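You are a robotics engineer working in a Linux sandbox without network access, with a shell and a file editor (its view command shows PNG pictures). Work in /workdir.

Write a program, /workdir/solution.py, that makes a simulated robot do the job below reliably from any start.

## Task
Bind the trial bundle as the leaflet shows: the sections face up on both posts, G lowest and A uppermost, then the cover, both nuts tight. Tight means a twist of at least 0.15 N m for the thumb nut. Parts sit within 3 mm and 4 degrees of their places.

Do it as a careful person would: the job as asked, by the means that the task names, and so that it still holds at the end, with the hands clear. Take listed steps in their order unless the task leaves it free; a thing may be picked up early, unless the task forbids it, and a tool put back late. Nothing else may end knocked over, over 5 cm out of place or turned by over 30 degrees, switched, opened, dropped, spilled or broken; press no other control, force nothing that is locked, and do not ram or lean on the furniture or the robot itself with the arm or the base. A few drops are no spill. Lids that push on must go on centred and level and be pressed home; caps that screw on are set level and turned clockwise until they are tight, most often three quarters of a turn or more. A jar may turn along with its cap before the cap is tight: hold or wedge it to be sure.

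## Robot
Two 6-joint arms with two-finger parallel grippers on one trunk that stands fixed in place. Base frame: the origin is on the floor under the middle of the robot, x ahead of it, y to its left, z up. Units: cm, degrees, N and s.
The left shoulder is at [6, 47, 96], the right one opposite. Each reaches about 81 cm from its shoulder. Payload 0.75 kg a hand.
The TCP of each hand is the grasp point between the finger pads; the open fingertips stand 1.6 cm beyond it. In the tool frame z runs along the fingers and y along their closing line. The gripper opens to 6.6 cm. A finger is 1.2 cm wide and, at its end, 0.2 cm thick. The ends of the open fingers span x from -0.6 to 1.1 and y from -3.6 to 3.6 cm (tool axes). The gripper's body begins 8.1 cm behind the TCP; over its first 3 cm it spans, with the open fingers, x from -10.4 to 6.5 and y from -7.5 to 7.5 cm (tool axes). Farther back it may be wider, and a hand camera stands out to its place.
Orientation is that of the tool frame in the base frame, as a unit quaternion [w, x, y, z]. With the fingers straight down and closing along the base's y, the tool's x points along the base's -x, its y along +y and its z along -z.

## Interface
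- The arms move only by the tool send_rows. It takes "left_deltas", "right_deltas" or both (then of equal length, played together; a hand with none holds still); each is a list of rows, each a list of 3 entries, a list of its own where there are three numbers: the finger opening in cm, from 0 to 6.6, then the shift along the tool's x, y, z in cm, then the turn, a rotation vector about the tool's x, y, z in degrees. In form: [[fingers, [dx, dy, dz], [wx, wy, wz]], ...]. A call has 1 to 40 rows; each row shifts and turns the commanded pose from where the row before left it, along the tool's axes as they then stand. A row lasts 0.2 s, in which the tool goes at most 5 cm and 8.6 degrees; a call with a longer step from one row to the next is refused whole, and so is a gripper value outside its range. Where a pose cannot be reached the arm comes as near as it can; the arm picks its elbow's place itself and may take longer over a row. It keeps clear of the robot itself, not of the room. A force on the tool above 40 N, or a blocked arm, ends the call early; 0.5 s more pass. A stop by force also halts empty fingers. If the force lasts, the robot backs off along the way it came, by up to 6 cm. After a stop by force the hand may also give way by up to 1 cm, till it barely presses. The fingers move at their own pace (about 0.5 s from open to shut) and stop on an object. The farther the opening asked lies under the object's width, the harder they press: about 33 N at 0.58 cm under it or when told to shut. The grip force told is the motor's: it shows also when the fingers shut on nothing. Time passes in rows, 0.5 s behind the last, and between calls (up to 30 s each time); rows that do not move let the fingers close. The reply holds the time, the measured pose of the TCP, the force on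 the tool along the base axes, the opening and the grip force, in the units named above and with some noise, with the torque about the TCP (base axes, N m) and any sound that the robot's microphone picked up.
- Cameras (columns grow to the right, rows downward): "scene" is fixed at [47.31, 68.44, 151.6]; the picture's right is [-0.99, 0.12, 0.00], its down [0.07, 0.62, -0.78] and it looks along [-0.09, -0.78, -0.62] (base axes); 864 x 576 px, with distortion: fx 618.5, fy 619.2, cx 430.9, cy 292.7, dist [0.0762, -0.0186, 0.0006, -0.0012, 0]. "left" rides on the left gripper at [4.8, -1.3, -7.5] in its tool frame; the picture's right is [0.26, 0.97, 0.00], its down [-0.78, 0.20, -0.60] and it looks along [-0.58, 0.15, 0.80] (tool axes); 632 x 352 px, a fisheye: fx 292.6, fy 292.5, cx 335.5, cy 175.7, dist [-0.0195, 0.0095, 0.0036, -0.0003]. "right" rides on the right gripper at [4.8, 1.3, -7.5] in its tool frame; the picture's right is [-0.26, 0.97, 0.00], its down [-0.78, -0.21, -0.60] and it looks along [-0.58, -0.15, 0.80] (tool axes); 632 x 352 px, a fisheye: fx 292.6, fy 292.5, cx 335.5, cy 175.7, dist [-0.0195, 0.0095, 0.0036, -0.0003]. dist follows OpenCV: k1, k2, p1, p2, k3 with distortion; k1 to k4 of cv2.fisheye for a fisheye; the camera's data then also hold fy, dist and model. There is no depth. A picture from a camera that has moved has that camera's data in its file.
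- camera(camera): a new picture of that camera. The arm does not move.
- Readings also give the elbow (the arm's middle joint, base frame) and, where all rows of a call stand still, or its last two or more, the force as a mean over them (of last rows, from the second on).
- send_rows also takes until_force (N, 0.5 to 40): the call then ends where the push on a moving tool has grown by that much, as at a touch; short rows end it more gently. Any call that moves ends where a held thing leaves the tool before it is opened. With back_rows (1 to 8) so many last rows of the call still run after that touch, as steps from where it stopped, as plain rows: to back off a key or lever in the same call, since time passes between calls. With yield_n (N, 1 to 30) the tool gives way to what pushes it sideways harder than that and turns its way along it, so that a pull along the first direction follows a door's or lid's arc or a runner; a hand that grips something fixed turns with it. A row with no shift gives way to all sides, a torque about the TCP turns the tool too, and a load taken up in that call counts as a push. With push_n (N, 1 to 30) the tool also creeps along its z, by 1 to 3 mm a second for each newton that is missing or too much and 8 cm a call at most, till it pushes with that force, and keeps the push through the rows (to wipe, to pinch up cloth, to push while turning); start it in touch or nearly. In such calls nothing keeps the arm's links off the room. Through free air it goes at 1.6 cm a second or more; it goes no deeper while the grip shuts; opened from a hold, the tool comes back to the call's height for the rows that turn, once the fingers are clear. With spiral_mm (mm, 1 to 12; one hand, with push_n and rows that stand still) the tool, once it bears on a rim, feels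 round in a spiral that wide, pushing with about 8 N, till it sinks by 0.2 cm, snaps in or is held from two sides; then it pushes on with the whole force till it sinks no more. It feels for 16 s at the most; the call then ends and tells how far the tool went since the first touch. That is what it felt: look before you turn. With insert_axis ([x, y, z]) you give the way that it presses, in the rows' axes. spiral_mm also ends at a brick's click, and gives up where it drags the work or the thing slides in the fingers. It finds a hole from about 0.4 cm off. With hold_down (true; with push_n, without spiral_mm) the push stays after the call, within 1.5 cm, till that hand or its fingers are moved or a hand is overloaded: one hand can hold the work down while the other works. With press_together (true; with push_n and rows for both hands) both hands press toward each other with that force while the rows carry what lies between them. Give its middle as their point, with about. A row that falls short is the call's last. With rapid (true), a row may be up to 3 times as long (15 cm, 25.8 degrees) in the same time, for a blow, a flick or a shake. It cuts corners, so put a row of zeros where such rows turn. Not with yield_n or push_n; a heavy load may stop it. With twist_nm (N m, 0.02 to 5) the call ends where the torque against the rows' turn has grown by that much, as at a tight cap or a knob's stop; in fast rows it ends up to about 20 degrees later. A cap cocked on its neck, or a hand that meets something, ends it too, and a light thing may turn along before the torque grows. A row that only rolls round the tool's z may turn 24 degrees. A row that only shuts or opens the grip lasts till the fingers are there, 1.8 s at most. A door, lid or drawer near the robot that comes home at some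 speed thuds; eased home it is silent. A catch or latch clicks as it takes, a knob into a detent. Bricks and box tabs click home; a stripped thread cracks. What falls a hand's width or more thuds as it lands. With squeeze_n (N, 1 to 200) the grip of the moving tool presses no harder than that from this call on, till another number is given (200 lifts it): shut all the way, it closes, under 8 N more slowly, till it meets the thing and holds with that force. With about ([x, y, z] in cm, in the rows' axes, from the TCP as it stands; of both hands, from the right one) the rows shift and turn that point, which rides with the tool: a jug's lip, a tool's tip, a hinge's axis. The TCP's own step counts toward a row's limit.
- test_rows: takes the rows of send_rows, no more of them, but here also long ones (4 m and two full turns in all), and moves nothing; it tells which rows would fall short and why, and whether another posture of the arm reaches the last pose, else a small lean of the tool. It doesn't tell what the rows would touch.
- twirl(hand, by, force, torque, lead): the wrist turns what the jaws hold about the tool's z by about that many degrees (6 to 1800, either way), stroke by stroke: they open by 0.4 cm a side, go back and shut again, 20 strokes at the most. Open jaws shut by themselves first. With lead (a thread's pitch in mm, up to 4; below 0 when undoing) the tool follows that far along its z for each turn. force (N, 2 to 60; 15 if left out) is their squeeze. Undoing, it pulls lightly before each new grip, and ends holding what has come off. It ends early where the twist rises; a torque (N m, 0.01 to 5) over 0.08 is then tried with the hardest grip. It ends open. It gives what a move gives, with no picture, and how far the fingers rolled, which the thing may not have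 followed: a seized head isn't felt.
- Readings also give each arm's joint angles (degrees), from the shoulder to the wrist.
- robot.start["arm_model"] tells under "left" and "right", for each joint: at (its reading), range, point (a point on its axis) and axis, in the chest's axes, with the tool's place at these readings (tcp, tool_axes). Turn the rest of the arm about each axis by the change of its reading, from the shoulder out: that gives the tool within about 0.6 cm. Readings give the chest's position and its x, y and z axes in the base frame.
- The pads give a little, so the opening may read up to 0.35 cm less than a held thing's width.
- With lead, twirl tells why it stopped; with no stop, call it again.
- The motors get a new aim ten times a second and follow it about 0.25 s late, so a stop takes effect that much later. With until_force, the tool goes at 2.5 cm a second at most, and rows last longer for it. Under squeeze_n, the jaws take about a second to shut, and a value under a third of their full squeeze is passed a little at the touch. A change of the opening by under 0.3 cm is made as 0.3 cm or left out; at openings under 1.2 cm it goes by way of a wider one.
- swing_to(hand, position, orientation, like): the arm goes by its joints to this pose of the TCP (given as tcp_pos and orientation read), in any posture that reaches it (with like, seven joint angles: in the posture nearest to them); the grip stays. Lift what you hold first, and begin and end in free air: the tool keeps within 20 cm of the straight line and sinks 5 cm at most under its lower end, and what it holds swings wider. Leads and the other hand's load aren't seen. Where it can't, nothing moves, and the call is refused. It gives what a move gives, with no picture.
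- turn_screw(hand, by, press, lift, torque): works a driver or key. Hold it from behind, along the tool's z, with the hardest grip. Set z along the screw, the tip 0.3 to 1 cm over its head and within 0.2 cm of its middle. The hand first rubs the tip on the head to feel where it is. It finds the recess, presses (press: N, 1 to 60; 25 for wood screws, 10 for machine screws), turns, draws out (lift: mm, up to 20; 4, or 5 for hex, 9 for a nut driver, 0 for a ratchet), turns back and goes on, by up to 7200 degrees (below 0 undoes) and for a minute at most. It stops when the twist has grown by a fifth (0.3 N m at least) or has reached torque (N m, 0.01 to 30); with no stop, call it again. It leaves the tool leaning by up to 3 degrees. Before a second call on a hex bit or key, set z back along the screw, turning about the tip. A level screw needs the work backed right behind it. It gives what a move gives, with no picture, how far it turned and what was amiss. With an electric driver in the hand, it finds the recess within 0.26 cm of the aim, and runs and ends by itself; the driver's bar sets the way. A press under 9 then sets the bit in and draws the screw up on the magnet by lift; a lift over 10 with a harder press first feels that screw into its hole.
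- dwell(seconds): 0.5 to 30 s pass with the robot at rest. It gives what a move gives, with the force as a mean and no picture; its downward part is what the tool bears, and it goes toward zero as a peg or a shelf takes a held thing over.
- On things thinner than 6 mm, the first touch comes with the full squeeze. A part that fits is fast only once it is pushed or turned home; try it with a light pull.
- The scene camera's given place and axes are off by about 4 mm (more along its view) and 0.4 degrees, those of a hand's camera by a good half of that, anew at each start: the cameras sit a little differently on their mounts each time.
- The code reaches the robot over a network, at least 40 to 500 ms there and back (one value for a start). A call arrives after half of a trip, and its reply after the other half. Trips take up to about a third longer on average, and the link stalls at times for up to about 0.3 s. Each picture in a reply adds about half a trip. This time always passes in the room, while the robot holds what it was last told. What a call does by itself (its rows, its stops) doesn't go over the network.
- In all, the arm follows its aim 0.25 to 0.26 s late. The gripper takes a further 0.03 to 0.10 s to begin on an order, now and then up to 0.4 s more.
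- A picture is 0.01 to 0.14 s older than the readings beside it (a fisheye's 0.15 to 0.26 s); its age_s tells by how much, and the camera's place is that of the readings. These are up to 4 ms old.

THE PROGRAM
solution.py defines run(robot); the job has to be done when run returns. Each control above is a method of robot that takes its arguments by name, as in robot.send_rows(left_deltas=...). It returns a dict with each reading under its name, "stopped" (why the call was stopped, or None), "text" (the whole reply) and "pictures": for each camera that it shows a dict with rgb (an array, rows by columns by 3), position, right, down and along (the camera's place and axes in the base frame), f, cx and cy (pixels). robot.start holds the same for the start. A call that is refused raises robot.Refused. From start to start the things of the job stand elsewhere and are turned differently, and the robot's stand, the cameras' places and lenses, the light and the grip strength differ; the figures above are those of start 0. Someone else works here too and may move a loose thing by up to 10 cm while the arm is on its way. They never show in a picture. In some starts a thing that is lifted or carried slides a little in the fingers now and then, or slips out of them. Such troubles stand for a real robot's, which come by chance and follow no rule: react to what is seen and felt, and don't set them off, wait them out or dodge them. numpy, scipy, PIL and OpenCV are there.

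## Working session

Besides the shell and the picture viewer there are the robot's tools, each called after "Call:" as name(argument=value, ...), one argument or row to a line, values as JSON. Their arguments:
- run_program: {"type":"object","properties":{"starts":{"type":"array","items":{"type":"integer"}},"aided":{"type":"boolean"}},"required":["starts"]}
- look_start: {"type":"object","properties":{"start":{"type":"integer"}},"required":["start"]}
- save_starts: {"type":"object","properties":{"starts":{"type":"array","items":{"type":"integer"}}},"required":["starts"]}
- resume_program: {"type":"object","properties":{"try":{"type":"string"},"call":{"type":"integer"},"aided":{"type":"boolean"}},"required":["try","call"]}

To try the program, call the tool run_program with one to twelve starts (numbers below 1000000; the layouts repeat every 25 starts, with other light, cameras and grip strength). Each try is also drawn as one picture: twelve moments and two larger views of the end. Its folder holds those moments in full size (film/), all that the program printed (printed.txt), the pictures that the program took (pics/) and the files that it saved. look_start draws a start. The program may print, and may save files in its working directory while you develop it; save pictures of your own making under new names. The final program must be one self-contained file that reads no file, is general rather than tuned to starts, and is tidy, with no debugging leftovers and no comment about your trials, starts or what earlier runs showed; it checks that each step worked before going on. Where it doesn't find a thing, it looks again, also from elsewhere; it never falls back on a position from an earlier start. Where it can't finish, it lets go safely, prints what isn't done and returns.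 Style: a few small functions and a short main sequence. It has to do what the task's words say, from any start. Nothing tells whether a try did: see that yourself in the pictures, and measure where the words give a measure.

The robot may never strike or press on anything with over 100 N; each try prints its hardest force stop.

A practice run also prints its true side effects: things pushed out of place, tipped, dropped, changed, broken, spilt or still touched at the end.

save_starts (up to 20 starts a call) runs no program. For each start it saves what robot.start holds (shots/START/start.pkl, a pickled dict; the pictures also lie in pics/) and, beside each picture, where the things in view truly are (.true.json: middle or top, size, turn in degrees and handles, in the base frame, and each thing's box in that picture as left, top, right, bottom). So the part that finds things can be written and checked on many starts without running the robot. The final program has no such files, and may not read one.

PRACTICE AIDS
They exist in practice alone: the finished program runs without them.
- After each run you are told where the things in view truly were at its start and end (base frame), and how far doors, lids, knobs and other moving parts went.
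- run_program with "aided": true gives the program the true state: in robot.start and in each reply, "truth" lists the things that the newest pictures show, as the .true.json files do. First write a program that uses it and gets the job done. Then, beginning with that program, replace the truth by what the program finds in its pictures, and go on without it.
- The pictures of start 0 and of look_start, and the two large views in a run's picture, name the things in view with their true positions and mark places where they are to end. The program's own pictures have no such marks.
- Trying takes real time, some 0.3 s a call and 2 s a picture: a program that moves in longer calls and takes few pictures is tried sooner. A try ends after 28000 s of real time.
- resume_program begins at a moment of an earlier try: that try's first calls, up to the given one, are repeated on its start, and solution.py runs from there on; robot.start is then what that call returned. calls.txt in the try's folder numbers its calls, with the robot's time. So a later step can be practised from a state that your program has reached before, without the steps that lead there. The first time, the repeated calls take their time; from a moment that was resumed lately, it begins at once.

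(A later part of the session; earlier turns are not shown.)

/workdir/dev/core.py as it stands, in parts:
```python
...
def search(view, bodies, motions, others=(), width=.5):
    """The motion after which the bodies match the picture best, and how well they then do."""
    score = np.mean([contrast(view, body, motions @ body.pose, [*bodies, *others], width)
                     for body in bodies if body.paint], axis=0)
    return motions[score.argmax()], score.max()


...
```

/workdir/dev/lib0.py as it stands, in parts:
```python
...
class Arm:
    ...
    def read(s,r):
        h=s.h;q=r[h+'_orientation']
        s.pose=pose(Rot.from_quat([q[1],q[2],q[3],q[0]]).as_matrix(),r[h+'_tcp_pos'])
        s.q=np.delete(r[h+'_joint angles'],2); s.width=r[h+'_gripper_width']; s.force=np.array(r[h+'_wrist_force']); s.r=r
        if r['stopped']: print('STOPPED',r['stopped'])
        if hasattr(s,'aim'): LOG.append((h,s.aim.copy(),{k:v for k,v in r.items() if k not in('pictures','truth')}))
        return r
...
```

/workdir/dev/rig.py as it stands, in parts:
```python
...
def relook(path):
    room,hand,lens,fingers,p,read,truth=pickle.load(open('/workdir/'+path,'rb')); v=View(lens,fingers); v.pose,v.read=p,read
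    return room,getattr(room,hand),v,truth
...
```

Call:
resume_program(
  try="runs/024_start2",
  call=574,
  aided=true,
)

```text
start 2: the program ran to its end; ended at 1125 s after 59 calls; force stops 0; side effects: tb nut1 is still touched; picture: runs/025_start2/film.png
truly, at the start (base frame, cm): costs section middle [45.7, 8.5, 83.5], turned -164.0 degrees; exhibits section middle [41.9, -36.2, 83.5], turned -11.0 degrees; letters section middle [42.6, 19.1, 83.5], turned -164.0 degrees; reports section middle [39.7, -47.0, 83.5], turned -11.0 degrees; statements section middle [47.2, 3.2, 83.5], turned -164.0 degrees; orders section middle [40.8, -41.6, 83.5], turned -11.0 degrees; pleadings section middle [44.2, 13.8, 83.5], turned -164.0 degrees; front cover middle [38.6, -52.4, 83.1], turned -11.0 degrees; thumb nut middle [40.4, -6.1, 74.6], turned -70.0 degrees; thumb nut middle [40.5, -21.3, 74.6], turned -74.0 degrees; back board middle [53.5, -20.0, 82.7], turned -90.0 degrees; paper sorter middle [44.9, 11.2, 76.5], turned -74.0 degrees; paper sorter middle [40.3, -44.3, 76.5], turned -101.0 degrees
truly, at the end (base frame, cm): costs section middle [52.9, -20.0, 80.5], turned -90.0 degrees; exhibits section middle [52.9, -20.0, 81.0], turned -90.0 degrees; letters section middle [52.9, -19.9, 81.6], turned -90.0 degrees; reports section middle [52.9, -19.9, 82.2], turned -90.0 degrees; statements section middle [52.9, -19.9, 82.8], turned -90.0 degrees; orders section middle [52.9, -19.9, 83.4], turned -90.0 degrees; pleadings section middle [53.0, -19.9, 83.8], turned -90.0 degrees; front cover middle [53.6, -19.9, 84.2], turned -90.0 degrees; thumb nut middle [40.4, -6.1, 74.6], turned -70.0 degrees; thumb nut middle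 [59.8, -24.0, 84.9], turned -121.0 degrees; back board middle [53.6, -20.0, 82.7], turned -90.0 degrees; leaflet middle [77.0, -27.4, 87.3], turned -100.0 degrees; paper sorter middle [40.3, -44.3, 76.5], turned -101.0 degrees; paper sorter middle [44.6, 11.7, 76.5], turned -75.0 degrees
[ 59.24 -23.22  84.26]
  STOP 583 send_rows stopped in row 3 (right hand): the torque grew by the amount asked; the commanded pose is now the measured one
584 stroke 0.06 5 [ 0.   -0.04 -0.3 ] 2.18 2.18 -0.2 T[59.6, -24.1][84.3, 85.6] y15 t0
  STOP 596 send_rows stopped in row 29 (right hand): the torque grew by the amount asked; the commanded pose is now the measured one
597 stroke 0.1 70 [ 0.03 -0.02  0.29] 2.18 2.05 -0.11 T[59.7, -24.1][84.3, 85.6] y-38 t0
  STOP 603 send_rows stopped in row 23 (right hand): the torque grew by the amount asked; the commanded pose is now the measured one
604 stroke 0.1 55 [-0.05 -0.08  0.04] 2.2 2.05 -0.17 T[59.6, -24.1][84.3, 85.6] y-67 t0
  STOP 610 send_rows stopped in row 5 (right hand): the torque grew by the amount asked; the commanded pose is now the measured one
611 stroke 0.14 10 [-0.   -0.05 -0.08] 2.14 2.04 -0.23 T[59.6, -24.1][84.3, 85.6] y-66 t0
  STOP 617 send_rows stopped in row 5 (right hand): the torque grew by the amount asked; the commanded pose is now the measured one
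618 stroke 0.18 10 [-0.01 -0.07  0.11] 2.14 2.04 -0.12 T[59.6, -24.1][84.3, 85.6] y-67 t0
  STOP 624 send_rows stopped in row 5 (right hand): the torque grew by the amount asked; the commanded pose is now the measured one
625 stroke 0.18 10 [-0.03 -0.13 -0.18] 2.14 2.05 -0.17 T[59.6, -24.1][84.3, 85.6] y-67 t0
  STOP 632 send_rows stopped in row 14 (right hand): the held thing left the tool; the commanded pose is now the measured one
633 stroke 0.22 135 [-0.62  1.3   0.17] 2.15 0.0 -0.02 T[59.8, -24.0][84.3, 85.6] y-121 t0
```

```bash
cd /workdir; python - <<'EOF'
import re
t=open('runs/024_start2/replies.txt').read().split('#')[1:]
for b in t:
    n=int(b.split()[0])
    if n>=544 and 'send_rows' in b.split('\n')[0] or (n>=544 and 'dwell' in b.split('\n')[0]):
        g=lambda k:re.search(k+r': (.*)',b).group(1)
        print(n,b.split()[2][:4],g('right_torque'),g('right_wrist_force'),g('right_gripper_width'),g('right_joint angles')[-30:]) if n>578 or n<550 else 0
EOF
python - <<'EOF'
import sys; sys.path.insert(0,'/workdir/dev')
from rig import *
room,arm,v,truth=relook('runs/023_start2/look573.pkl'); print([t for t in truth if t['name'].startswith('thumb')])
EOF
```

```text
544 send [0.07, -0.14, -0.05] [4.0, 1.5, 0.1] 2.18  0.0, 46.6, 19.9, 79.2, -84.0]
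545 send [0.07, 0.03, 0.08] [15.1, 6.1, -1.1] 2.18  0.0, 54.6, 18.8, 71.3, -70.4]
546 dwel [0.04, 0.03, 0.05] [15.1, 6.7, -2.1] 2.18  0.0, 54.6, 18.8, 71.3, -70.4]
548 send [-0.01, 0.26, 0.04] [17.4, 6.5, -1.3] 2.18  0.0, 60.7, 17.3, 64.5, -55.2]
549 dwel [0.05, 0.22, 0.1] [16.3, 6.0, -1.4] 2.18  0.0, 60.8, 17.3, 64.4, -55.1]
579 send [0.09, -0.02, -0.01] [2.2, 2.7, 0.1] 2.18  0.0, 46.3, 19.6, 79.4, -84.0]
580 send [0.0, 0.2, 0.14] [17.2, 3.6, 0.1] 2.06  0.0, 54.6, 18.8, 71.5, -70.4]
581 dwel [0.01, 0.09, 0.1] [15.1, 4.1, 0.0] 2.05  0.0, 54.7, 18.7, 71.5, -70.2]
583 send [-0.11, 0.27, 0.11] [15.2, 4.3, 0.9] 2.05  0.0, 60.3, 16.9, 65.4, -55.5]
584 dwel [-0.11, 0.1, 0.15] [15.0, 4.4, -0.4] 2.05  0.0, 60.4, 16.9, 65.4, -55.5]
586 send [0.05, 0.29, 0.19] [15.6, 5.1, 0.6] 2.05  0.0, 65.4, 14.1, 59.6, -39.1]
587 dwel [0.01, 0.18, 0.09] [15.4, 3.9, 0.7] 2.04  0.0, 65.5, 14.0, 59.5, -38.8]
589 send [0.0, 0.23, 0.2] [14.1, 4.4, 0.4] 2.04 , 0.0, 68.0, 9.9, 56.2, -21.4]
590 dwel [0.2, 0.05, 0.09] [9.2, 2.7, -0.8] 2.04 , 0.0, 68.1, 9.5, 56.1, -20.6]
592 send [0.13, 0.23, 0.16] [11.0, 4.6, 0.3] 2.04 8, 0.0, 68.9, 4.2, 55.0, -1.8]
593 dwel [0.02, 0.23, 0.07] [12.4, 5.1, 0.6] 2.04 8, 0.0, 68.9, 4.1, 55.0, -1.5]
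595 send [0.2, -0.23, 0.21] [-4.9, -2.7, -0.6] 2.05 , 0.0, 68.9, -1.2, 55.2, 16.9]
596 dwel [0.13, -0.23, 0.1] [-7.2, -2.6, -1.1] 2.05 , 0.0, 68.7, -1.3, 55.4, 17.3]
598 send [0.27, -0.22, 0.24] [-9.4, -3.6, 0.1] 2.05 , 0.0, 66.6, -6.0, 58.2, 35.4]
599 dwel [0.09, -0.15, 0.11] [-8.4, -3.5, 0.4] 2.05 , 0.0, 66.5, -6.1, 58.3, 35.8]
601 send [0.24, -0.25, 0.27] [-6.6, -4.5, 0.2] 2.06 , 0.0, 62.9, -9.4, 62.8, 52.2]
602 dwel [0.09, -0.16, 0.15] [-6.4, -2.5, 0.5] 2.06 , 0.0, 62.9, -9.5, 62.8, 52.5]
604 send [0.31, -0.19, 0.29] [-9.6, -6.0, -0.2] 2.12  0.0, 57.2, -11.5, 69.4, 67.7]
605 dwel [0.18, -0.11, 0.14] [-10.3, -4.2, -0.4] 2.14  0.0, 57.1, -11.5, 69.5, 68.1]
607 send [0.14, -0.11, 0.06] [-5.5, -2.3, -0.9] 0.0  0.0, 49.9, -11.8, 77.1, 83.0]
608 dwel [0.1, -0.1, 0.02] [-5.2, -3.0, -0.4] 0.0  0.0, 49.9, -11.8, 77.1, 83.0]
[{'name': 'thumb nut', 'centre': [40.4, -6.1, 74.6], 'size': [2.3, 2.3, 1.3], 'yaw': -70.0, 'tilt': 0, 'foot_top_z': [74.0, 75.3]}, {'name': 'thumb nut', 'centre': [59.6, -24.1, 85.0], 'size': [2.3, 2.3, 1.3], 'yaw': 56.0, 'tilt': 0, 'foot_top_z': [84.3, 85.6]}]
```

```bash
cd /workdir && ls && wc -l src/*.py dev/*.py
```

```text
dev
geo2.pkl
pics
runs
shots
solution.py
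src
start0
view
    12 src/00_head.py
    75 src/10_space.py
   117 src/20_things.py
   194 src/30_vision.py
   179 src/40_arm.py
   160 src/50_room.py
   117 src/60_survey.py
   263 src/70_plates.py
   204 src/80_nuts.py
    31 dev/cam.py
    37 dev/col2.py
    27 dev/colstat.py
  1321 dev/core.py
   294 dev/core_old.py
    26 dev/d2.py
    50 dev/dry.py
    24 dev/dv.py
    19 dev/err1.py
    22 dev/err2.py
    24 dev/feas.py
    22 dev/fing.py
    31 dev/geo1.py
    49 dev/geo2.py
    45 dev/geo3.py
    34 dev/geo4.py
     6 dev/id1.py
    43 dev/kin.py
    16 dev/layouts.py
    83 dev/lib0.py
    15 dev/mont.py
    26 dev/n1.py
    18 dev/n2.py
    27 dev/n3.py
     9 dev/n4.py
    18 dev/n5.py
     4 dev/n6.py
    10 dev/n7.py
     8 dev/o1.py
    71 dev/rig.py
    11 dev/sheet.py
     9 dev/sol_main.py
    10 dev/t1.py
    15 dev/t2.py
    25 dev/t3.py
    13 dev/t4.py
    12 dev/t5.py
     3 dev/t6.py
    21 dev/t7.py
     4 dev/t8.py
     9 dev/t9.py
    16 dev/topdown.py
    16 dev/truths.py
  3895 total
```

```bash
cd /workdir && cat src/00_head.py src/10_space.py src/20_things.py
```

```text
"""Bind the trial bundle: seven sections and the cover onto two posts, then both thumb nuts."""
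from copy import copy
from itertools import combinations, permutations, product

import cv2
import numpy as np
from scipy.linalg import block_diag
from scipy.optimize import least_squares, linear_sum_assignment
from scipy.sparse.csgraph import dijkstra
from scipy.spatial import ConvexHull
from scipy.spatial.transform import Rotation

# ---------------------------------------------------------------- poses (4 x 4, cm and degrees)

inv, norm = np.linalg.inv, np.linalg.norm
X, Y, Z = np.eye(3)


def pose(axes=np.eye(3), at=(0, 0, 0)):
    result = np.tile(np.eye(4), np.broadcast_shapes(np.shape(axes)[:-2], np.shape(at)[:-1]) + (1, 1))
    result[..., :3, :3], result[..., :3, 3] = axes, at
    return result


def shift(x=0., y=0., z=0.):
    return pose(at=np.stack(np.broadcast_arrays(x, y, z), -1))


def turn(x=0., y=0., z=0.):
    vector = np.stack(np.broadcast_arrays(x, y, z), -1).astype(float)
    axes = Rotation.from_rotvec(np.nan_to_num(vector).reshape(-1, 3), degrees=True).as_matrix()
    return pose(axes.reshape(vector.shape + (3,)))


def twist(step):
    """A pose as its shift and its rotation vector."""
    return np.concatenate([step[..., :3, 3], Rotation.from_matrix(step[..., :3, :3]).as_rotvec(degrees=True)], -1)


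def untwist(six):
    six = np.moveaxis(six, -1, 0)
    return shift(*six[:3]) @ turn(*six[3:])


def between(start, end, count):
    return start @ untwist(np.linspace(0, twist(inv(start) @ end), count + 1)[1:])


def place(frame, points):
    points = np.asarray(points, float)
    moved = points.reshape(-1, 3) @ frame[..., :3, :3].swapaxes(-1, -2) + frame[..., None, :3, 3]
    return moved.reshape(frame.shape[:-2] + points.shape)


def unit(vectors):
    return vectors / (norm(vectors, axis=-1, keepdims=True) + 1e-12)


def grid(*ranges):
    return np.stack(np.meshgrid(*ranges, indexing="ij"), -1).reshape(-1, len(ranges)).astype(float)


def spread(limit, step):
    return np.arange(-int(limit / step), int(limit / step) + 1) * step


class Solid:
    """The convex hull of some corners, with points along its edges."""

    def __init__(self, corners):
        self.planes = np.unique(ConvexHull(corners).equations.round(5), axis=0)
        on = abs(corners @ self.planes[:, :3].T + self.planes[:, 3]) < .01
        self.points = np.concatenate([corners] + [
            np.linspace(corners[i], corners[j], 2 + int(norm(corners[i] - corners[j]) / 3))[1:-1]
            for i, j in combinations(range(len(corners)), 2) if (on[i] & on[j]).sum() > 1])

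    def hides(self, eye, points):
        outside = self.planes[:, :3] @ eye + self.planes[:, 3] + .02
        rate = (points - eye) @ self.planes[:, :3].T + 1e-12
        cut = -outside / rate
        return np.where(rate < 0, cut, 0).max(-1).clip(0) < np.where(rate > 0, cut, 1).min(-1).clip(None, 1)


def box(xs, ys, zs):
    return Solid(grid(xs, ys, zs))


# ---------------------------------------------------------------- the things' shapes

TABLE, BOARD = 74., 80.2  # heights of the table and of the back board's face
POSTS, POST_TOP = np.array([[0., -4., 0.], [0., 4., 0.]]), 5.25
NUT_RADIUS, NUT_HEIGHT = 1.135, 1.3
STACK = [  # from below: name, paint, thickness, place of the tab
    ("section G", "grey", .4, -9), ("section F", "pink", .6, -6), ("section E", "blue", .6, -3),
    ("section D", "green", .6, 0), ("section C", "yellow", .7, 3), ("section B", "orange", .4, 6),
    ("section A", "red", .5, 9), ("cover", "purple", .2, None)]


def edge(start, end, outward, facing=Z, beyond=(0, 0, 0), spacing=.4):
    """Marks along a line where paint ends. Each holds its point, the line's way, the way out of the paint,
    the painted face's normal and that of a face beyond which has the same paint."""
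    start, end = np.array(start, float), np.array(end, float)
    count = max(1, int(norm(end - start) / spacing))
    points = start + (end - start) * (np.arange(count)[:, None] + .5) / count
    return np.array([[point, unit(end - start), outward, facing, beyond] for point in points])


def window(xs, ys):
    """Marks round a rectangle that is left out of the paint."""
    return np.concatenate([edge((x, ys[0] + .3, 0), (x, ys[1] - .3, 0), side * X) for x, side in zip(xs, (1, -1))] +
                          [edge((xs[0] + .3, y, 0), (xs[1] - .3, y, 0), side * Y) for y, side in zip(ys, (1, -1))])


def ring(centre, radius, sign, count=12):
    ways = turn(z=np.arange(count) * 360 / count)[:, :3, 0]
    return np.array([[centre + radius * way, np.cross(Z, way), sign * way, Z, 0 * Z] for way in ways])


def box_edges(*spans):
    """Marks on the long edges of a painted box, once for either face that meets there."""
    axes, marks = np.eye(3), []
    for (i, j, k), a, b in product(permutations(range(3)), (0, 1), (0, 1)):
        start, end = np.zeros(3), np.zeros(3)
        start[[i, j, k]] = spans[i][a], spans[j][b], spans[k][0]
        end[[i, j, k]] = spans[i][a], spans[j][b], spans[k][1]
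        if norm(end - start) > .5:
            marks.append(edge(start, end, (2 * a - 1) * axes[i], (2 * b - 1) * axes[j], (2 * a - 1) * axes[i]))
    return np.concatenate(marks)


class Body:
    """A rigid thing: its solids, its pose, its paint and the marks where that ends."""

    def __init__(self, solids, frame=np.eye(4), paint=None, marks=np.zeros((0, 5, 3))):
        self.solids, self.pose, self.paint, self.marks = solids, frame, paint, marks

    def marks_for(self, eye):
        """The marks that show from a point given in the body's frame."""
        sight = unit(eye - self.marks[:, 0])
        return self.marks[((sight * self.marks[:, 3]).sum(-1) > .08) & ((sight * self.marks[:, 4]).sum(-1) <= .08)]


class Plate(Body):
    """A section or a board. The origin is on its face between the holes; x runs from the tab edge to the holes."""

    def __init__(self, name, paint, thickness, tab, label=True):
        self.name, self.thickness = name, thickness
        self.front, self.back, side, sheet = (-13.9, 1.5, 10.8, .2) if tab is None else (-13.6, 1.2, 10.5, .08)
        spans = (self.front, self.back), (-side, side)
        solids, marks = [box(*spans, (-thickness, 0))], [box_edges(*spans, (-sheet, 0))]
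        if tab is not None:
            solids.append(box((self.front - 1.4, self.front + .1), (tab - 1.5, tab + 1.5), (-sheet - .1, .1)))
        if label:
            marks += [window((-11, -4.4) if tab is None else (-10.72, -5.71), (-7, 7))]
            marks += [ring(hole, .32, -1) for hole in POSTS]
        super().__init__(solids, paint=paint, marks=np.concatenate(marks))

    def marks_for(self, eye):
        marks = super().marks_for(eye)
        return marks[unit(eye - marks[:, 0])[:, 2] > .1]


class Round(Body):
    """Upright brass cylinders, known by their outline against whatever lies behind them."""

    def __init__(self, centres, radius, bottom, top):
        self.centres, self.radius, self.bottom, self.top = centres, radius, bottom, top
        rim = ring(0, .9 * radius, 1, 6)[:, 0]
        super().__init__([Solid(np.r_[centre + rim + bottom * Z, centre + rim + top * Z]) for centre in centres])

    def marks_for(self, eye):
        marks = []
        for centre in self.centres:
            side = unit(np.cross(Z, eye - centre))
            for way in side, -side:
                foot = centre + self.radius * way
                marks.append(edge(foot + self.bottom * Z, foot + self.top * Z, way, spacing=.2))
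            for height in self.bottom, self.top:
                rim = ring(centre + height * Z, self.radius, 1, 12 + int(20 * self.radius))
                near = ((eye - rim[:, 0]) * rim[:, 2]).sum(-1) > 0
                marks.append(rim[near != ((eye[2] > height) == (height == self.top))])
        return np.concatenate(marks)


class Nut(Round):
    """A thumb nut: a disc with a dark bore, on a short hub. The origin is in the middle of the hub's underside."""

    def __init__(self, frame):
        super().__init__(np.zeros((1, 3)), NUT_RADIUS, .43, NUT_HEIGHT - .03)
        self.pose = frame

    def marks_for(self, eye):
        bore = ring(NUT_HEIGHT * Z, .25, 1)
        return np.r_[super().marks_for(eye), bore[unit(eye - bore[:, 0])[:, 2] > .3]]


def wooden_jig():
    """The jig's platform, lip and fences. The origin is between the posts, on the back board."""
    spans = [((-14.39, 2.36), (-11.67, 11.67), (-1.48, -.28)), ((-14.42, -14.), (-11.2, 11.2), (-.28, .05)),
             ((1.63, 2.35), (-11.68, 11.68), (-.28, .7)), ((-6.13, 1.63), (10.93, 11.68), (-.28, .7)),
             ((-6.13, 1.63), (-11.68, -10.93), (-.28, .7))]
    return Body([box(*span) for span in spans], paint="wood", marks=np.concatenate([box_edges(*s) for s in spans]))
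```

```bash
cd /workdir && cat src/30_vision.py src/40_arm.py
```

```text
# ---------------------------------------------------------------- pictures

PAINTS = {  # each in shade and in light, against the table's grey
    "white": [(1., 1., 1.), (1.3, 1.3, 1.3)], "grey": [(.58, .58, .57), (.75, .75, .74)],
    "black": [(.15, .15, .15), (.33, .33, .33)], "wood": [(.5, .37, .22), (.95, .77, .48), (1.2, 1.06, .84)],
    "purple": [(.27, .14, .28), (.55, .32, .58), (.72, .5, .78)], "red": [(.74, .26, .24), (1., .45, .42)],
    "orange": [(.95, .58, .23), (1.25, .88, .48)], "yellow": [(.85, .7, .26), (1.2, 1.1, .5)],
    "green": [(.42, .7, .4), (.65, .97, .68)], "blue": [(.28, .43, .64), (.5, .72, 1.)],
    "pink": [(1.05, .76, .88), (1.25, 1.03, 1.18)]}


def tint(rgb):
    """Colours as two chroma values and a lightness that counts for little."""
    light = rgb.mean(-1) + .06
    return np.stack([(rgb[..., 0] - rgb[..., 1]) / light,
                     .6 * (rgb[..., 0] + rgb[..., 1] - 2 * rgb[..., 2]) / light, .3 * np.log(light)], -1)


def sample(image, pixels):
    flat = np.nan_to_num(pixels).reshape(-1, pixels.shape[-2], 2).clip(-9, 9999).astype(np.float32)
    parts = [cv2.remap(image, flat[i:i + 30000], None, cv2.INTER_LINEAR, borderMode=cv2.BORDER_REPLICATE)
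             for i in range(0, len(flat), 30000)]
    return np.concatenate(parts).reshape(pixels.shape[:-1] + image.shape[2:])


class View:
    """A picture, its lens, and the pose of its camera."""

    def __init__(self, picture, fingers=()):
        axes = np.array([picture["right"], picture["down"], picture["along"]]).T
        self.pose = pose(Rotation.from_matrix(axes).as_matrix(), picture["position"])
        self.lens, self.fingers = picture, fingers
        rgb = picture["rgb"].astype(np.float32) + 1
        red, green, blue = rgb[::4, ::4].reshape(-1, 3).T
        plain = (abs((red + blue) / green - 2) < .16) & (abs(blue / red - .88) < .2) & (green > 90)
        self.rgb = rgb / np.median(np.c_[red, green, blue][plain], axis=0) if plain.sum() > 50 else rgb / 170
        self.tint = tint(cv2.GaussianBlur(self.rgb, (0, 0), .7))
        self.paints, self.shares = dict(PAINTS), {}

    def project(self, points):
        x, y, z = np.moveaxis(place(inv(self.pose), points), -1, 0)
        k = self.lens["dist"]
        if self.lens["model"] == "fisheye":
            radius = np.hypot(x, y) + 1e-9
            angle = np.arctan2(radius, z).clip(None, 1.5)
            scale = angle * np.polyval([*k[3::-1], 1], angle ** 2) / radius
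            u, v = x * scale, y * scale
        else:
            x, y = (x / z.clip(1e-3)).clip(-1.5, 1.5), (y / z.clip(1e-3)).clip(-1.5, 1.5)
            r2 = x * x + y * y
            scale = np.polyval([k[4], k[1], k[0], 1], r2)
            u = x * scale + 2 * k[2] * x * y + k[3] * (r2 + 2 * x * x)
            v = y * scale + 2 * k[3] * x * y + k[2] * (r2 + 2 * y * y)
        return np.stack([self.lens["f"] * u + self.lens["cx"], self.lens["fy"] * v + self.lens["cy"]], -1)

    def holds(self, pixels):
        size = np.array(self.rgb.shape[1::-1])
        inside = ((pixels > 4) & (pixels < size - 5)).all(-1)
        if self.lens["model"] == "fisheye":
            inside &= norm(pixels - [self.lens["cx"], self.lens["cy"]], axis=-1) < 1.05 * self.lens["f"]
        return inside

    def clear(self, points, bodies):
        """Which points these bodies don't hide."""
        clear = np.ones(len(points), bool)
        for body in bodies:
            back = inv(body.pose)
            eye, local = place(back, self.pose[:3, 3]), place(back, points)
            for solid in body.solids:
                clear[clear] = ~solid.hides(eye, local[clear])
        return clear

    def sees(self, points, bodies):
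        return self.holds(self.project(points)) & self.clear(points, [*bodies, Body(self.fingers, self.pose)])

    def adapt(self, plate, bodies):
        """Add a plate's paint and its label's white, as the light falls on them here, to the known shades."""
        face = grid(np.arange(-13, 1), spread(9, 1.5), [.05])
        on_label = (abs(face[:, 0] + 8.2) < 2.5) & (abs(face[:, 1]) < 7)
        for paint, part in (plate.paint, ~on_label), ("white", on_label):
            points = place(plate.pose, face[part])
            points = points[self.sees(points, [plate, *bodies])]
            if len(points) > 12:
                shade = np.median(sample(self.rgb, self.project(points)), axis=0)
                self.paints[paint], self.shares = [*self.paints[paint], shade], {}

    def marks(self, body, bodies):
        """The body's marks in sight: their points, their pixels and the way out of the paint in the picture."""
        marks = body.marks_for(place(inv(body.pose), self.pose[:3, 3]))
        marks = marks[self.sees(place(body.pose, marks[:, 0]), bodies)]
        pixels, along, outward = (self.project(place(body.pose, marks[:, 0] + step))
                                  for step in (0, .05 * marks[:, 1], .05 * marks[:, 2]))
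        normal = unit(along - pixels)[:, ::-1] * [1, -1]
        return place(body.pose, marks[:, 0]), pixels, normal * np.sign(((outward - pixels) * normal).sum(-1))[:, None]

    def share(self, paint):
        """For each pixel, how likely it is to show that paint."""
        if not self.shares:
            odds = {name: sum((.003 + cv2.transform(np.square(self.tint - shade), np.ones((1, 3)))) ** -2
                              for shade in tint(np.float32(shades))) for name, shades in self.paints.items()}
            total = sum(odds.values())
            self.shares = {name: (value / total).astype(np.float32) for name, value in odds.items()}
        return self.shares[paint]


def crossings(view, body, bodies, reach):
    """Where the picture shows the body's paint end, near each mark: points, normals, misses in pixels, weights."""
    points, pixels, normal = view.marks(body, bodies)
    if not len(points):
        return points, normal, np.zeros(0), np.zeros(0)
    steps = np.arange(-reach - 2, reach + 2.1, .5)
    line = pixels[:, None] + normal[:, None] * steps[:, None]
    rgb = np.mean([sample(view.rgb, line + side * normal[:, None, ::-1] * [1, -1]) for side in (-1, 0, 1)], axis=0)
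    if body.paint:
        share = sample(view.share(body.paint), line)
    else:
        share = (norm(rgb - rgb[:, -2:-1], axis=-1) / .25).clip(0, 1)
    slope = norm(rgb[:, 2:] - rgb[:, :-2], axis=-1)
    peak = (slope[:, 3:-3] >= slope[:, 2:-4]) & (slope[:, 3:-3] >= slope[:, 4:-2])
    score = peak * (slope[:, 3:-3] / .06).clip(0, 1) * (share[:, :-8] - share[:, 8:]).clip(0)
    best = (score / (1 + (steps[4:-4] / reach) ** 2)).argmax(1)
    rows = np.arange(len(best))
    window = slope[rows[:, None], best[:, None] + np.arange(1, 6)]
    window = (window - .5 * window[:, 2:3]).clip(0) + 1e-9
    miss = steps[best + 4] + window @ np.linspace(-1, 1, 5) / window.sum(1)
    return points, normal, miss, (score[rows, best] / .4).clip(0, 1) * (score[rows, best] > .1)


def leverage(view, points, normal, frame):
    """Pixels along the normals that the points go for each cm and degree that they move with the frame."""
    pixels = view.project(points)
    push = np.stack([((view.project(points + .01 * axis) - pixels) * normal).sum(-1) / .01
                     for axis in frame[:3, :3].T], -1)
    return np.c_[push, np.radians(np.cross(place(inv(frame), points), push))]


def within(shifts, turns, pivot=(0, 0, 0)):
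    """How firmly a pose is believed that may be off by so many cm and degrees, at and about a point of its own."""
    rows = np.eye(6)
    rows[:3, 3:] = np.radians(np.cross(pivot, np.eye(3)))
    rows /= np.r_[np.ones(3) * shifts, np.ones(3) * turns][:, None]
    return rows.T @ rows


def fit(view, shown, free, others=(), reaches=(10, 10, 8, 6, 4, 3, 2, 2)):
    """Move what is free (bodies or the view, each with how firmly its pose is believed) till the shown bodies'
    marks lie on the picture's edges. Gives, for each shown body, how many marks met an edge and how many it shows."""
    expected, trust = [thing.pose for thing in free], block_diag(*free.values())
    for reach in reaches:
        matrix, met = trust.copy(), []
        vector = trust @ np.concatenate([twist(inv(thing.pose) @ first) for thing, first in zip(free, expected)])
        for body in shown:
            points, normal, miss, weight = crossings(view, body, [*shown, *others], reach)
            met.append([np.sum((weight > 0) & (abs(miss) < 1.2)), len(miss)])
            weight = .3 * weight / (1 + (4 * miss / reach) ** 2) * (2 / reach) ** 2
            rows = np.hstack([leverage(view, points, normal, thing.pose) * ((thing is body) - (thing is view))
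                              for thing in free])
            matrix += rows.T @ (rows * weight[:, None])
            vector += rows.T @ (miss * weight)
        covariance = inv(matrix)
        for i, (thing, step) in enumerate(zip(free, (covariance @ vector).reshape(-1, 6))):
            thing.pose, thing.scatter = thing.pose @ untwist(step), covariance[6 * i:6 * i + 6, 6 * i:6 * i + 6]
    return np.array(met)


def matched(met, least, share=.5):
    found, shown = met.reshape(-1, 2).sum(0)
    return found >= max(least, share * shown)


def contrast(view, body, frames, others, width, count=50):
    """For the body at each of these poses near its own: how well its paint ends where its marks are."""
    marks = body.marks_for(place(inv(body.pose), view.pose[:3, 3]))
    marks = marks[view.clear(place(body.pose, marks[:, 0]), others)]
    marks = marks[::len(marks) // count + 1]
    if not len(marks):
        return np.zeros(len(frames))
    inner, outer = (view.project(place(frames, marks[:, 0] + side * marks[:, 2])) for side in (-width, width))
    share = view.share(body.paint)
    return ((sample(share, inner) - sample(share, outer)) * view.holds(outer)).mean(-1)


def about(frame, *ranges):
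    """Motions in the room: each combination of these shifts (x, y, z) and turns (x, y, z) in the frame's axes."""
    return frame @ untwist(grid(*ranges)) @ inv(frame)


def search(view, bodies, motions, others=(), width=.5):
    """The motion after which the bodies match the picture best, and how well they then do."""
    score = np.mean([contrast(view, body, motions @ body.pose, [*bodies, *others], width)
                     for body in bodies if body.paint], axis=0)
    return motions[score.argmax()], score.max()


# ---------------------------------------------------------------- the arms

UPPER_ARM, FOREARM, HAND = (5.955, 30.), 30., 20.
LOWEST, HIGHEST = np.array([-120, -70, 16, -171, 12, -171]), np.array([120, 67, 165, 171, 116, 171])
# How far friction and sag leave each joint from its aim, going down and going up.
LAG = np.array([[.17, 2.3, .8, .17, .2, .2], [-.2, .12, -.25, -.15, -.3, -.15]])
# The doubt about each joint's zero, about the shoulder's pose and about the camera's mount.
ARM_DOUBT = np.array([2.5, 1.5, 1.5, 4, 2, 3, .6, .6, .15, .1, .1, .4, .2, .2, .2, .25, .25, .25])
FINGER = np.concatenate([grid((-.6, .9), (0, .3), [1.6]), grid((-1.2, 1.75), (0, 2.9), [-2.6]),
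                         grid((-1.8, 2.1), (0, 3.6), [-4.2]), grid((-2, 2.3), (0, 3.6), [-8.1])])
LINKS = [[box((-2.5, 8), (-3.5, 3.5), (8, 33))], [box((0, 32), (-3.2, 3.2), (-3, 3))],
         [box((-2.6, 2.6), (-7.5, 7.5), (-12, -8.1)), box((-3.3, 3.3), (-3.3, 3.3), (-21, -12)),
          box((-11, -3), (-2.6, 2.6), (-15, -8.5)), box((2.6, 6.5), (-2.6, 2.6), (-10, -6.5))]]


class Unfinished(Exception):
    """A step that can't be done."""


def links(base, side, joints):
    """The poses of the upper arm, the forearm and the tool."""
    waist, shoulder, elbow, roll, bend, spin = np.moveaxis(joints, -1, 0)
    upper = base @ turn(z=side * waist) @ turn(y=shoulder)
    fore = upper @ shift(UPPER_ARM[0], 0, UPPER_ARM[1]) @ turn(y=elbow - 90) @ turn(x=side * roll)
    return upper, fore, fore @ shift(FOREARM) @ turn(y=bend + 90) @ turn(z=side * spin) @ shift(z=HAND)


def joints_for(base, side, tools):
    """The joints that give these tool poses; out of reach the elbow comes out straight."""
    tools = inv(base) @ tools
    x, y, z = np.moveaxis(tools[..., :3, 3] - HAND * tools[..., :3, 2], -1, 0)
    upper, crook = np.hypot(*UPPER_ARM), np.arctan2(*UPPER_ARM)
    reach = norm([x, y, z], axis=0)
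    at_shoulder = np.arccos(np.clip((upper ** 2 + reach ** 2 - FOREARM ** 2) / (2 * upper * reach), -1, 1))
    at_elbow = np.arccos(np.clip((reach ** 2 - upper ** 2 - FOREARM ** 2) / (2 * upper * FOREARM), -1, 1))
    waist, shoulder, elbow = np.degrees([np.arctan2(y, x), np.arctan2(np.hypot(x, y), z) - at_shoulder - crook,
                                         at_elbow + crook])
    rest = inv(turn(z=waist) @ turn(y=shoulder + elbow - 90)) @ tools @ turn(y=-90)
    roll, bend, spin = np.degrees([np.arctan2(rest[..., 1, 0], -rest[..., 2, 0]), np.arccos(rest[..., 0, 0].clip(-1, 1)),
                                   np.arctan2(rest[..., 0, 1], rest[..., 0, 2])])
    return np.stack([side * waist, shoulder, elbow, side * roll, bend, side * spin], -1)


class Arm:
    """One arm. Its joints and its tool pose are the true ones, as far as its camera has shown the readings' errors."""

    def __init__(self, robot, hand):
        self.robot, self.hand, self.side = robot, hand, 1 if hand == "right" else -1
        model, chest = robot.start["arm_model"][hand], np.round(robot.start["chest position"], 1)
        self.shoulder = shift(*(chest + model["point"][1]))
        self.errors, self.sightings, self.lag = np.zeros(18), [], LAG.copy()
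        self.held, self.in_hand, self.opening = None, np.eye(4), 6.6
        self.take_in(robot.start)
        self.aim, self.mount = self.told, inv(self.told) @ View(robot.start["pictures"][hand]).pose

    def take_in(self, reply):
        w, *xyz = reply[self.hand + "_orientation"]
        self.told = pose(Rotation.from_quat([*xyz, w]).as_matrix(), reply[self.hand + "_tcp_pos"])
        self.width, self.reply = reply[self.hand + "_gripper_width"], reply
        if self.held:
            self.held.pose = self.tool @ self.in_hand

    @property
    def joints(self):
        return joints_for(self.shoulder, self.side, self.told) + self.errors[:6]

    @property
    def tool(self):
        return self.links(self.joints)[2]

    def links(self, joints):
        return links(self.shoulder @ untwist(self.errors[6:12]), self.side, joints)

    def solve(self, tools):
        return joints_for(self.shoulder @ untwist(self.errors[6:12]), self.side, tools)

    def strain(self, joints):
        """A cost that grows toward the joints' limits and is infinite beyond them."""
        room = np.minimum(joints - self.errors[:6] - LOWEST, HIGHEST - joints + self.errors[:6])
        return np.where(room > 0, np.exp(-room.clip(0) / 8), np.inf).sum(-1)

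    def camera(self, read, errors):
        tool = links(self.shoulder @ untwist(errors[6:12]), self.side, read + errors[:6])[2]
        return tool @ self.mount @ untwist(errors[12:])

    def fingers(self, width):
        return [FINGER * [1, sign, 1] + sign * width / 2 * Y for sign in (-1, 1)]

    def bodies(self):
        upper, fore, tool = self.links(self.joints)
        return [Body(LINKS[0], upper), Body(LINKS[1], fore),
                Body(LINKS[2] + [Solid(finger) for finger in self.fingers(self.width)], tool)]

    def view(self, reply):
        return View(reply["pictures"][self.hand], [Solid(place(inv(self.mount), f)) for f in self.fingers(self.width)])

    def look(self):
        """A new picture from the hand's camera, at the pose where that is believed to be."""
        self.take_in(self.robot.dwell(seconds=.5))
        view = self.view(self.robot.camera(camera=self.hand))
        view.read = joints_for(self.shoulder, self.side, view.pose @ inv(self.mount))
        view.pose = self.camera(view.read, self.errors)
        return view

    def calibrate(self, view):
        """Fit the readings' errors to all pictures whose true pose was found."""
        scatter = view.scatter + np.diag(np.repeat([.06, .12], 3) ** 2)
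        self.sightings.append((view.read, inv(view.pose), inv(np.linalg.cholesky(scatter))))
        read, back, weight = map(np.array, zip(*self.sightings))

        def misses(errors):
            miss = weight @ twist(back @ self.camera(read, errors))[..., None]
            return np.r_[miss.ravel(), errors / ARM_DOUBT]

        self.errors = least_squares(misses, self.errors, loss="soft_l1", f_scale=2, max_nfev=12).x

    def aim_for(self, joints, way=0):
        """The pose to command for these joints, when each comes down (-1), comes up (1) or rests (0)."""
        lag = (self.lag[0] * (1 - way) + self.lag[1] * (1 + way)) / 2
        return links(self.shoulder, self.side, joints - self.errors[:6] - lag)[2]

    def resume(self):
        """Make the commanded pose known, at the start and after a call that was stopped."""
        self.aim = self.aim_for(self.joints)
        x, y, z, w = Rotation.from_matrix(self.aim[:3, :3]).as_quat().tolist()
        self.take_in(self.robot.swing_to(hand=self.hand, position=self.aim[:3, 3].tolist(), orientation=[w, x, y, z]))

    def send(self, aims, **options):
        poses = [self.aim]
        for aim in aims:
            step = twist(inv(poses[-1]) @ aim)
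            poses.extend(between(poses[-1], aim, 1 + int(max(norm(step[:3]) / 4.9, norm(step[3:]) / 8.5))))
        steps, self.aim = twist(inv(poses[:-1]) @ poses[1:]), poses[-1]
        for first in range(0, len(steps), 40):
            rows = [[float(self.opening), step[:3].tolist(), step[3:].tolist()] for step in steps[first:first + 40]]
            self.take_in(self.robot.send_rows(**{self.hand + "_deltas": rows}, **options))
            if self.reply["stopped"]:
                self.aim = self.told
                return False
        return True

    def grip(self, opening, squeeze=200):
        if opening != self.opening:
            self.opening = opening
            self.send([self.aim_for(self.joints)] * 2, squeeze_n=squeeze)

    def follow(self, path, pace=1., **options):
        """Drive the joints through a path, each aimed past its goal by its lag; tell whether nothing stopped them."""
        path = np.vstack([self.joints, path])
        fine = np.vstack([path[:1]] + [np.linspace(a, b, 2 + int(abs(b - a).max() / 2))[1:] for a, b in zip(path, path[1:])])
        tools = self.links(fine)[2]
        steps = twist(inv(tools[:-1]) @ tools[1:])
        clock = np.r_[0, np.maximum(norm(steps[:, :3], axis=1) / 3.5, norm(steps[:, 3:], axis=1) / 6.5).cumsum() / pace]
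        ticks = np.linspace(0, clock[-1], 2 + int(clock[-1]))
        marks = np.array([np.interp(ticks, clock, column) for column in fine.T]).T
        way, aims = np.zeros(6), []
        for before, mark in zip(marks, marks[1:]):
            way = (.8 * way + (mark - before) / .1).clip(-1, 1)
            aims.append(self.aim_for(mark, way))
        return self.send(aims, **options)

    def glide(self, tool, pace=.5):
        """Move the tool straight to a pose."""
        step = twist(inv(self.tool) @ tool)
        return self.follow(self.solve(between(self.tool, tool, 1 + int(norm(step[:3]) + norm(step[3:]) / 3))), pace)

    def settle(self, tool, tolerance, onward=-Z, point=(0, 0, 0)):
        """Bring a point of the tool exactly to its place. At each try all joints come from 2 cm behind, the way
        that they turn when the tool goes on, so that their lags repeat and can be learnt."""
        goal = self.solve(tool)
        way = self.solve(shift(*onward) @ tool) - goal
        for _ in range(4):
            self.follow([goal - np.copysign(np.maximum(2 * abs(way), [.5, 1, 1.2, .8, .8, .8]), way)], .5)
            self.follow([goal], .13)
            miss = place(self.tool, point) - place(tool, point)
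            print("settle", miss)
            self.lag = (self.lag + .8 * (self.joints - goal) * [way < 0, way >= 0]).clip(LAG - 1, LAG + 1)
            if norm(miss - .5 * (miss @ onward) * onward) < tolerance:
                break
```

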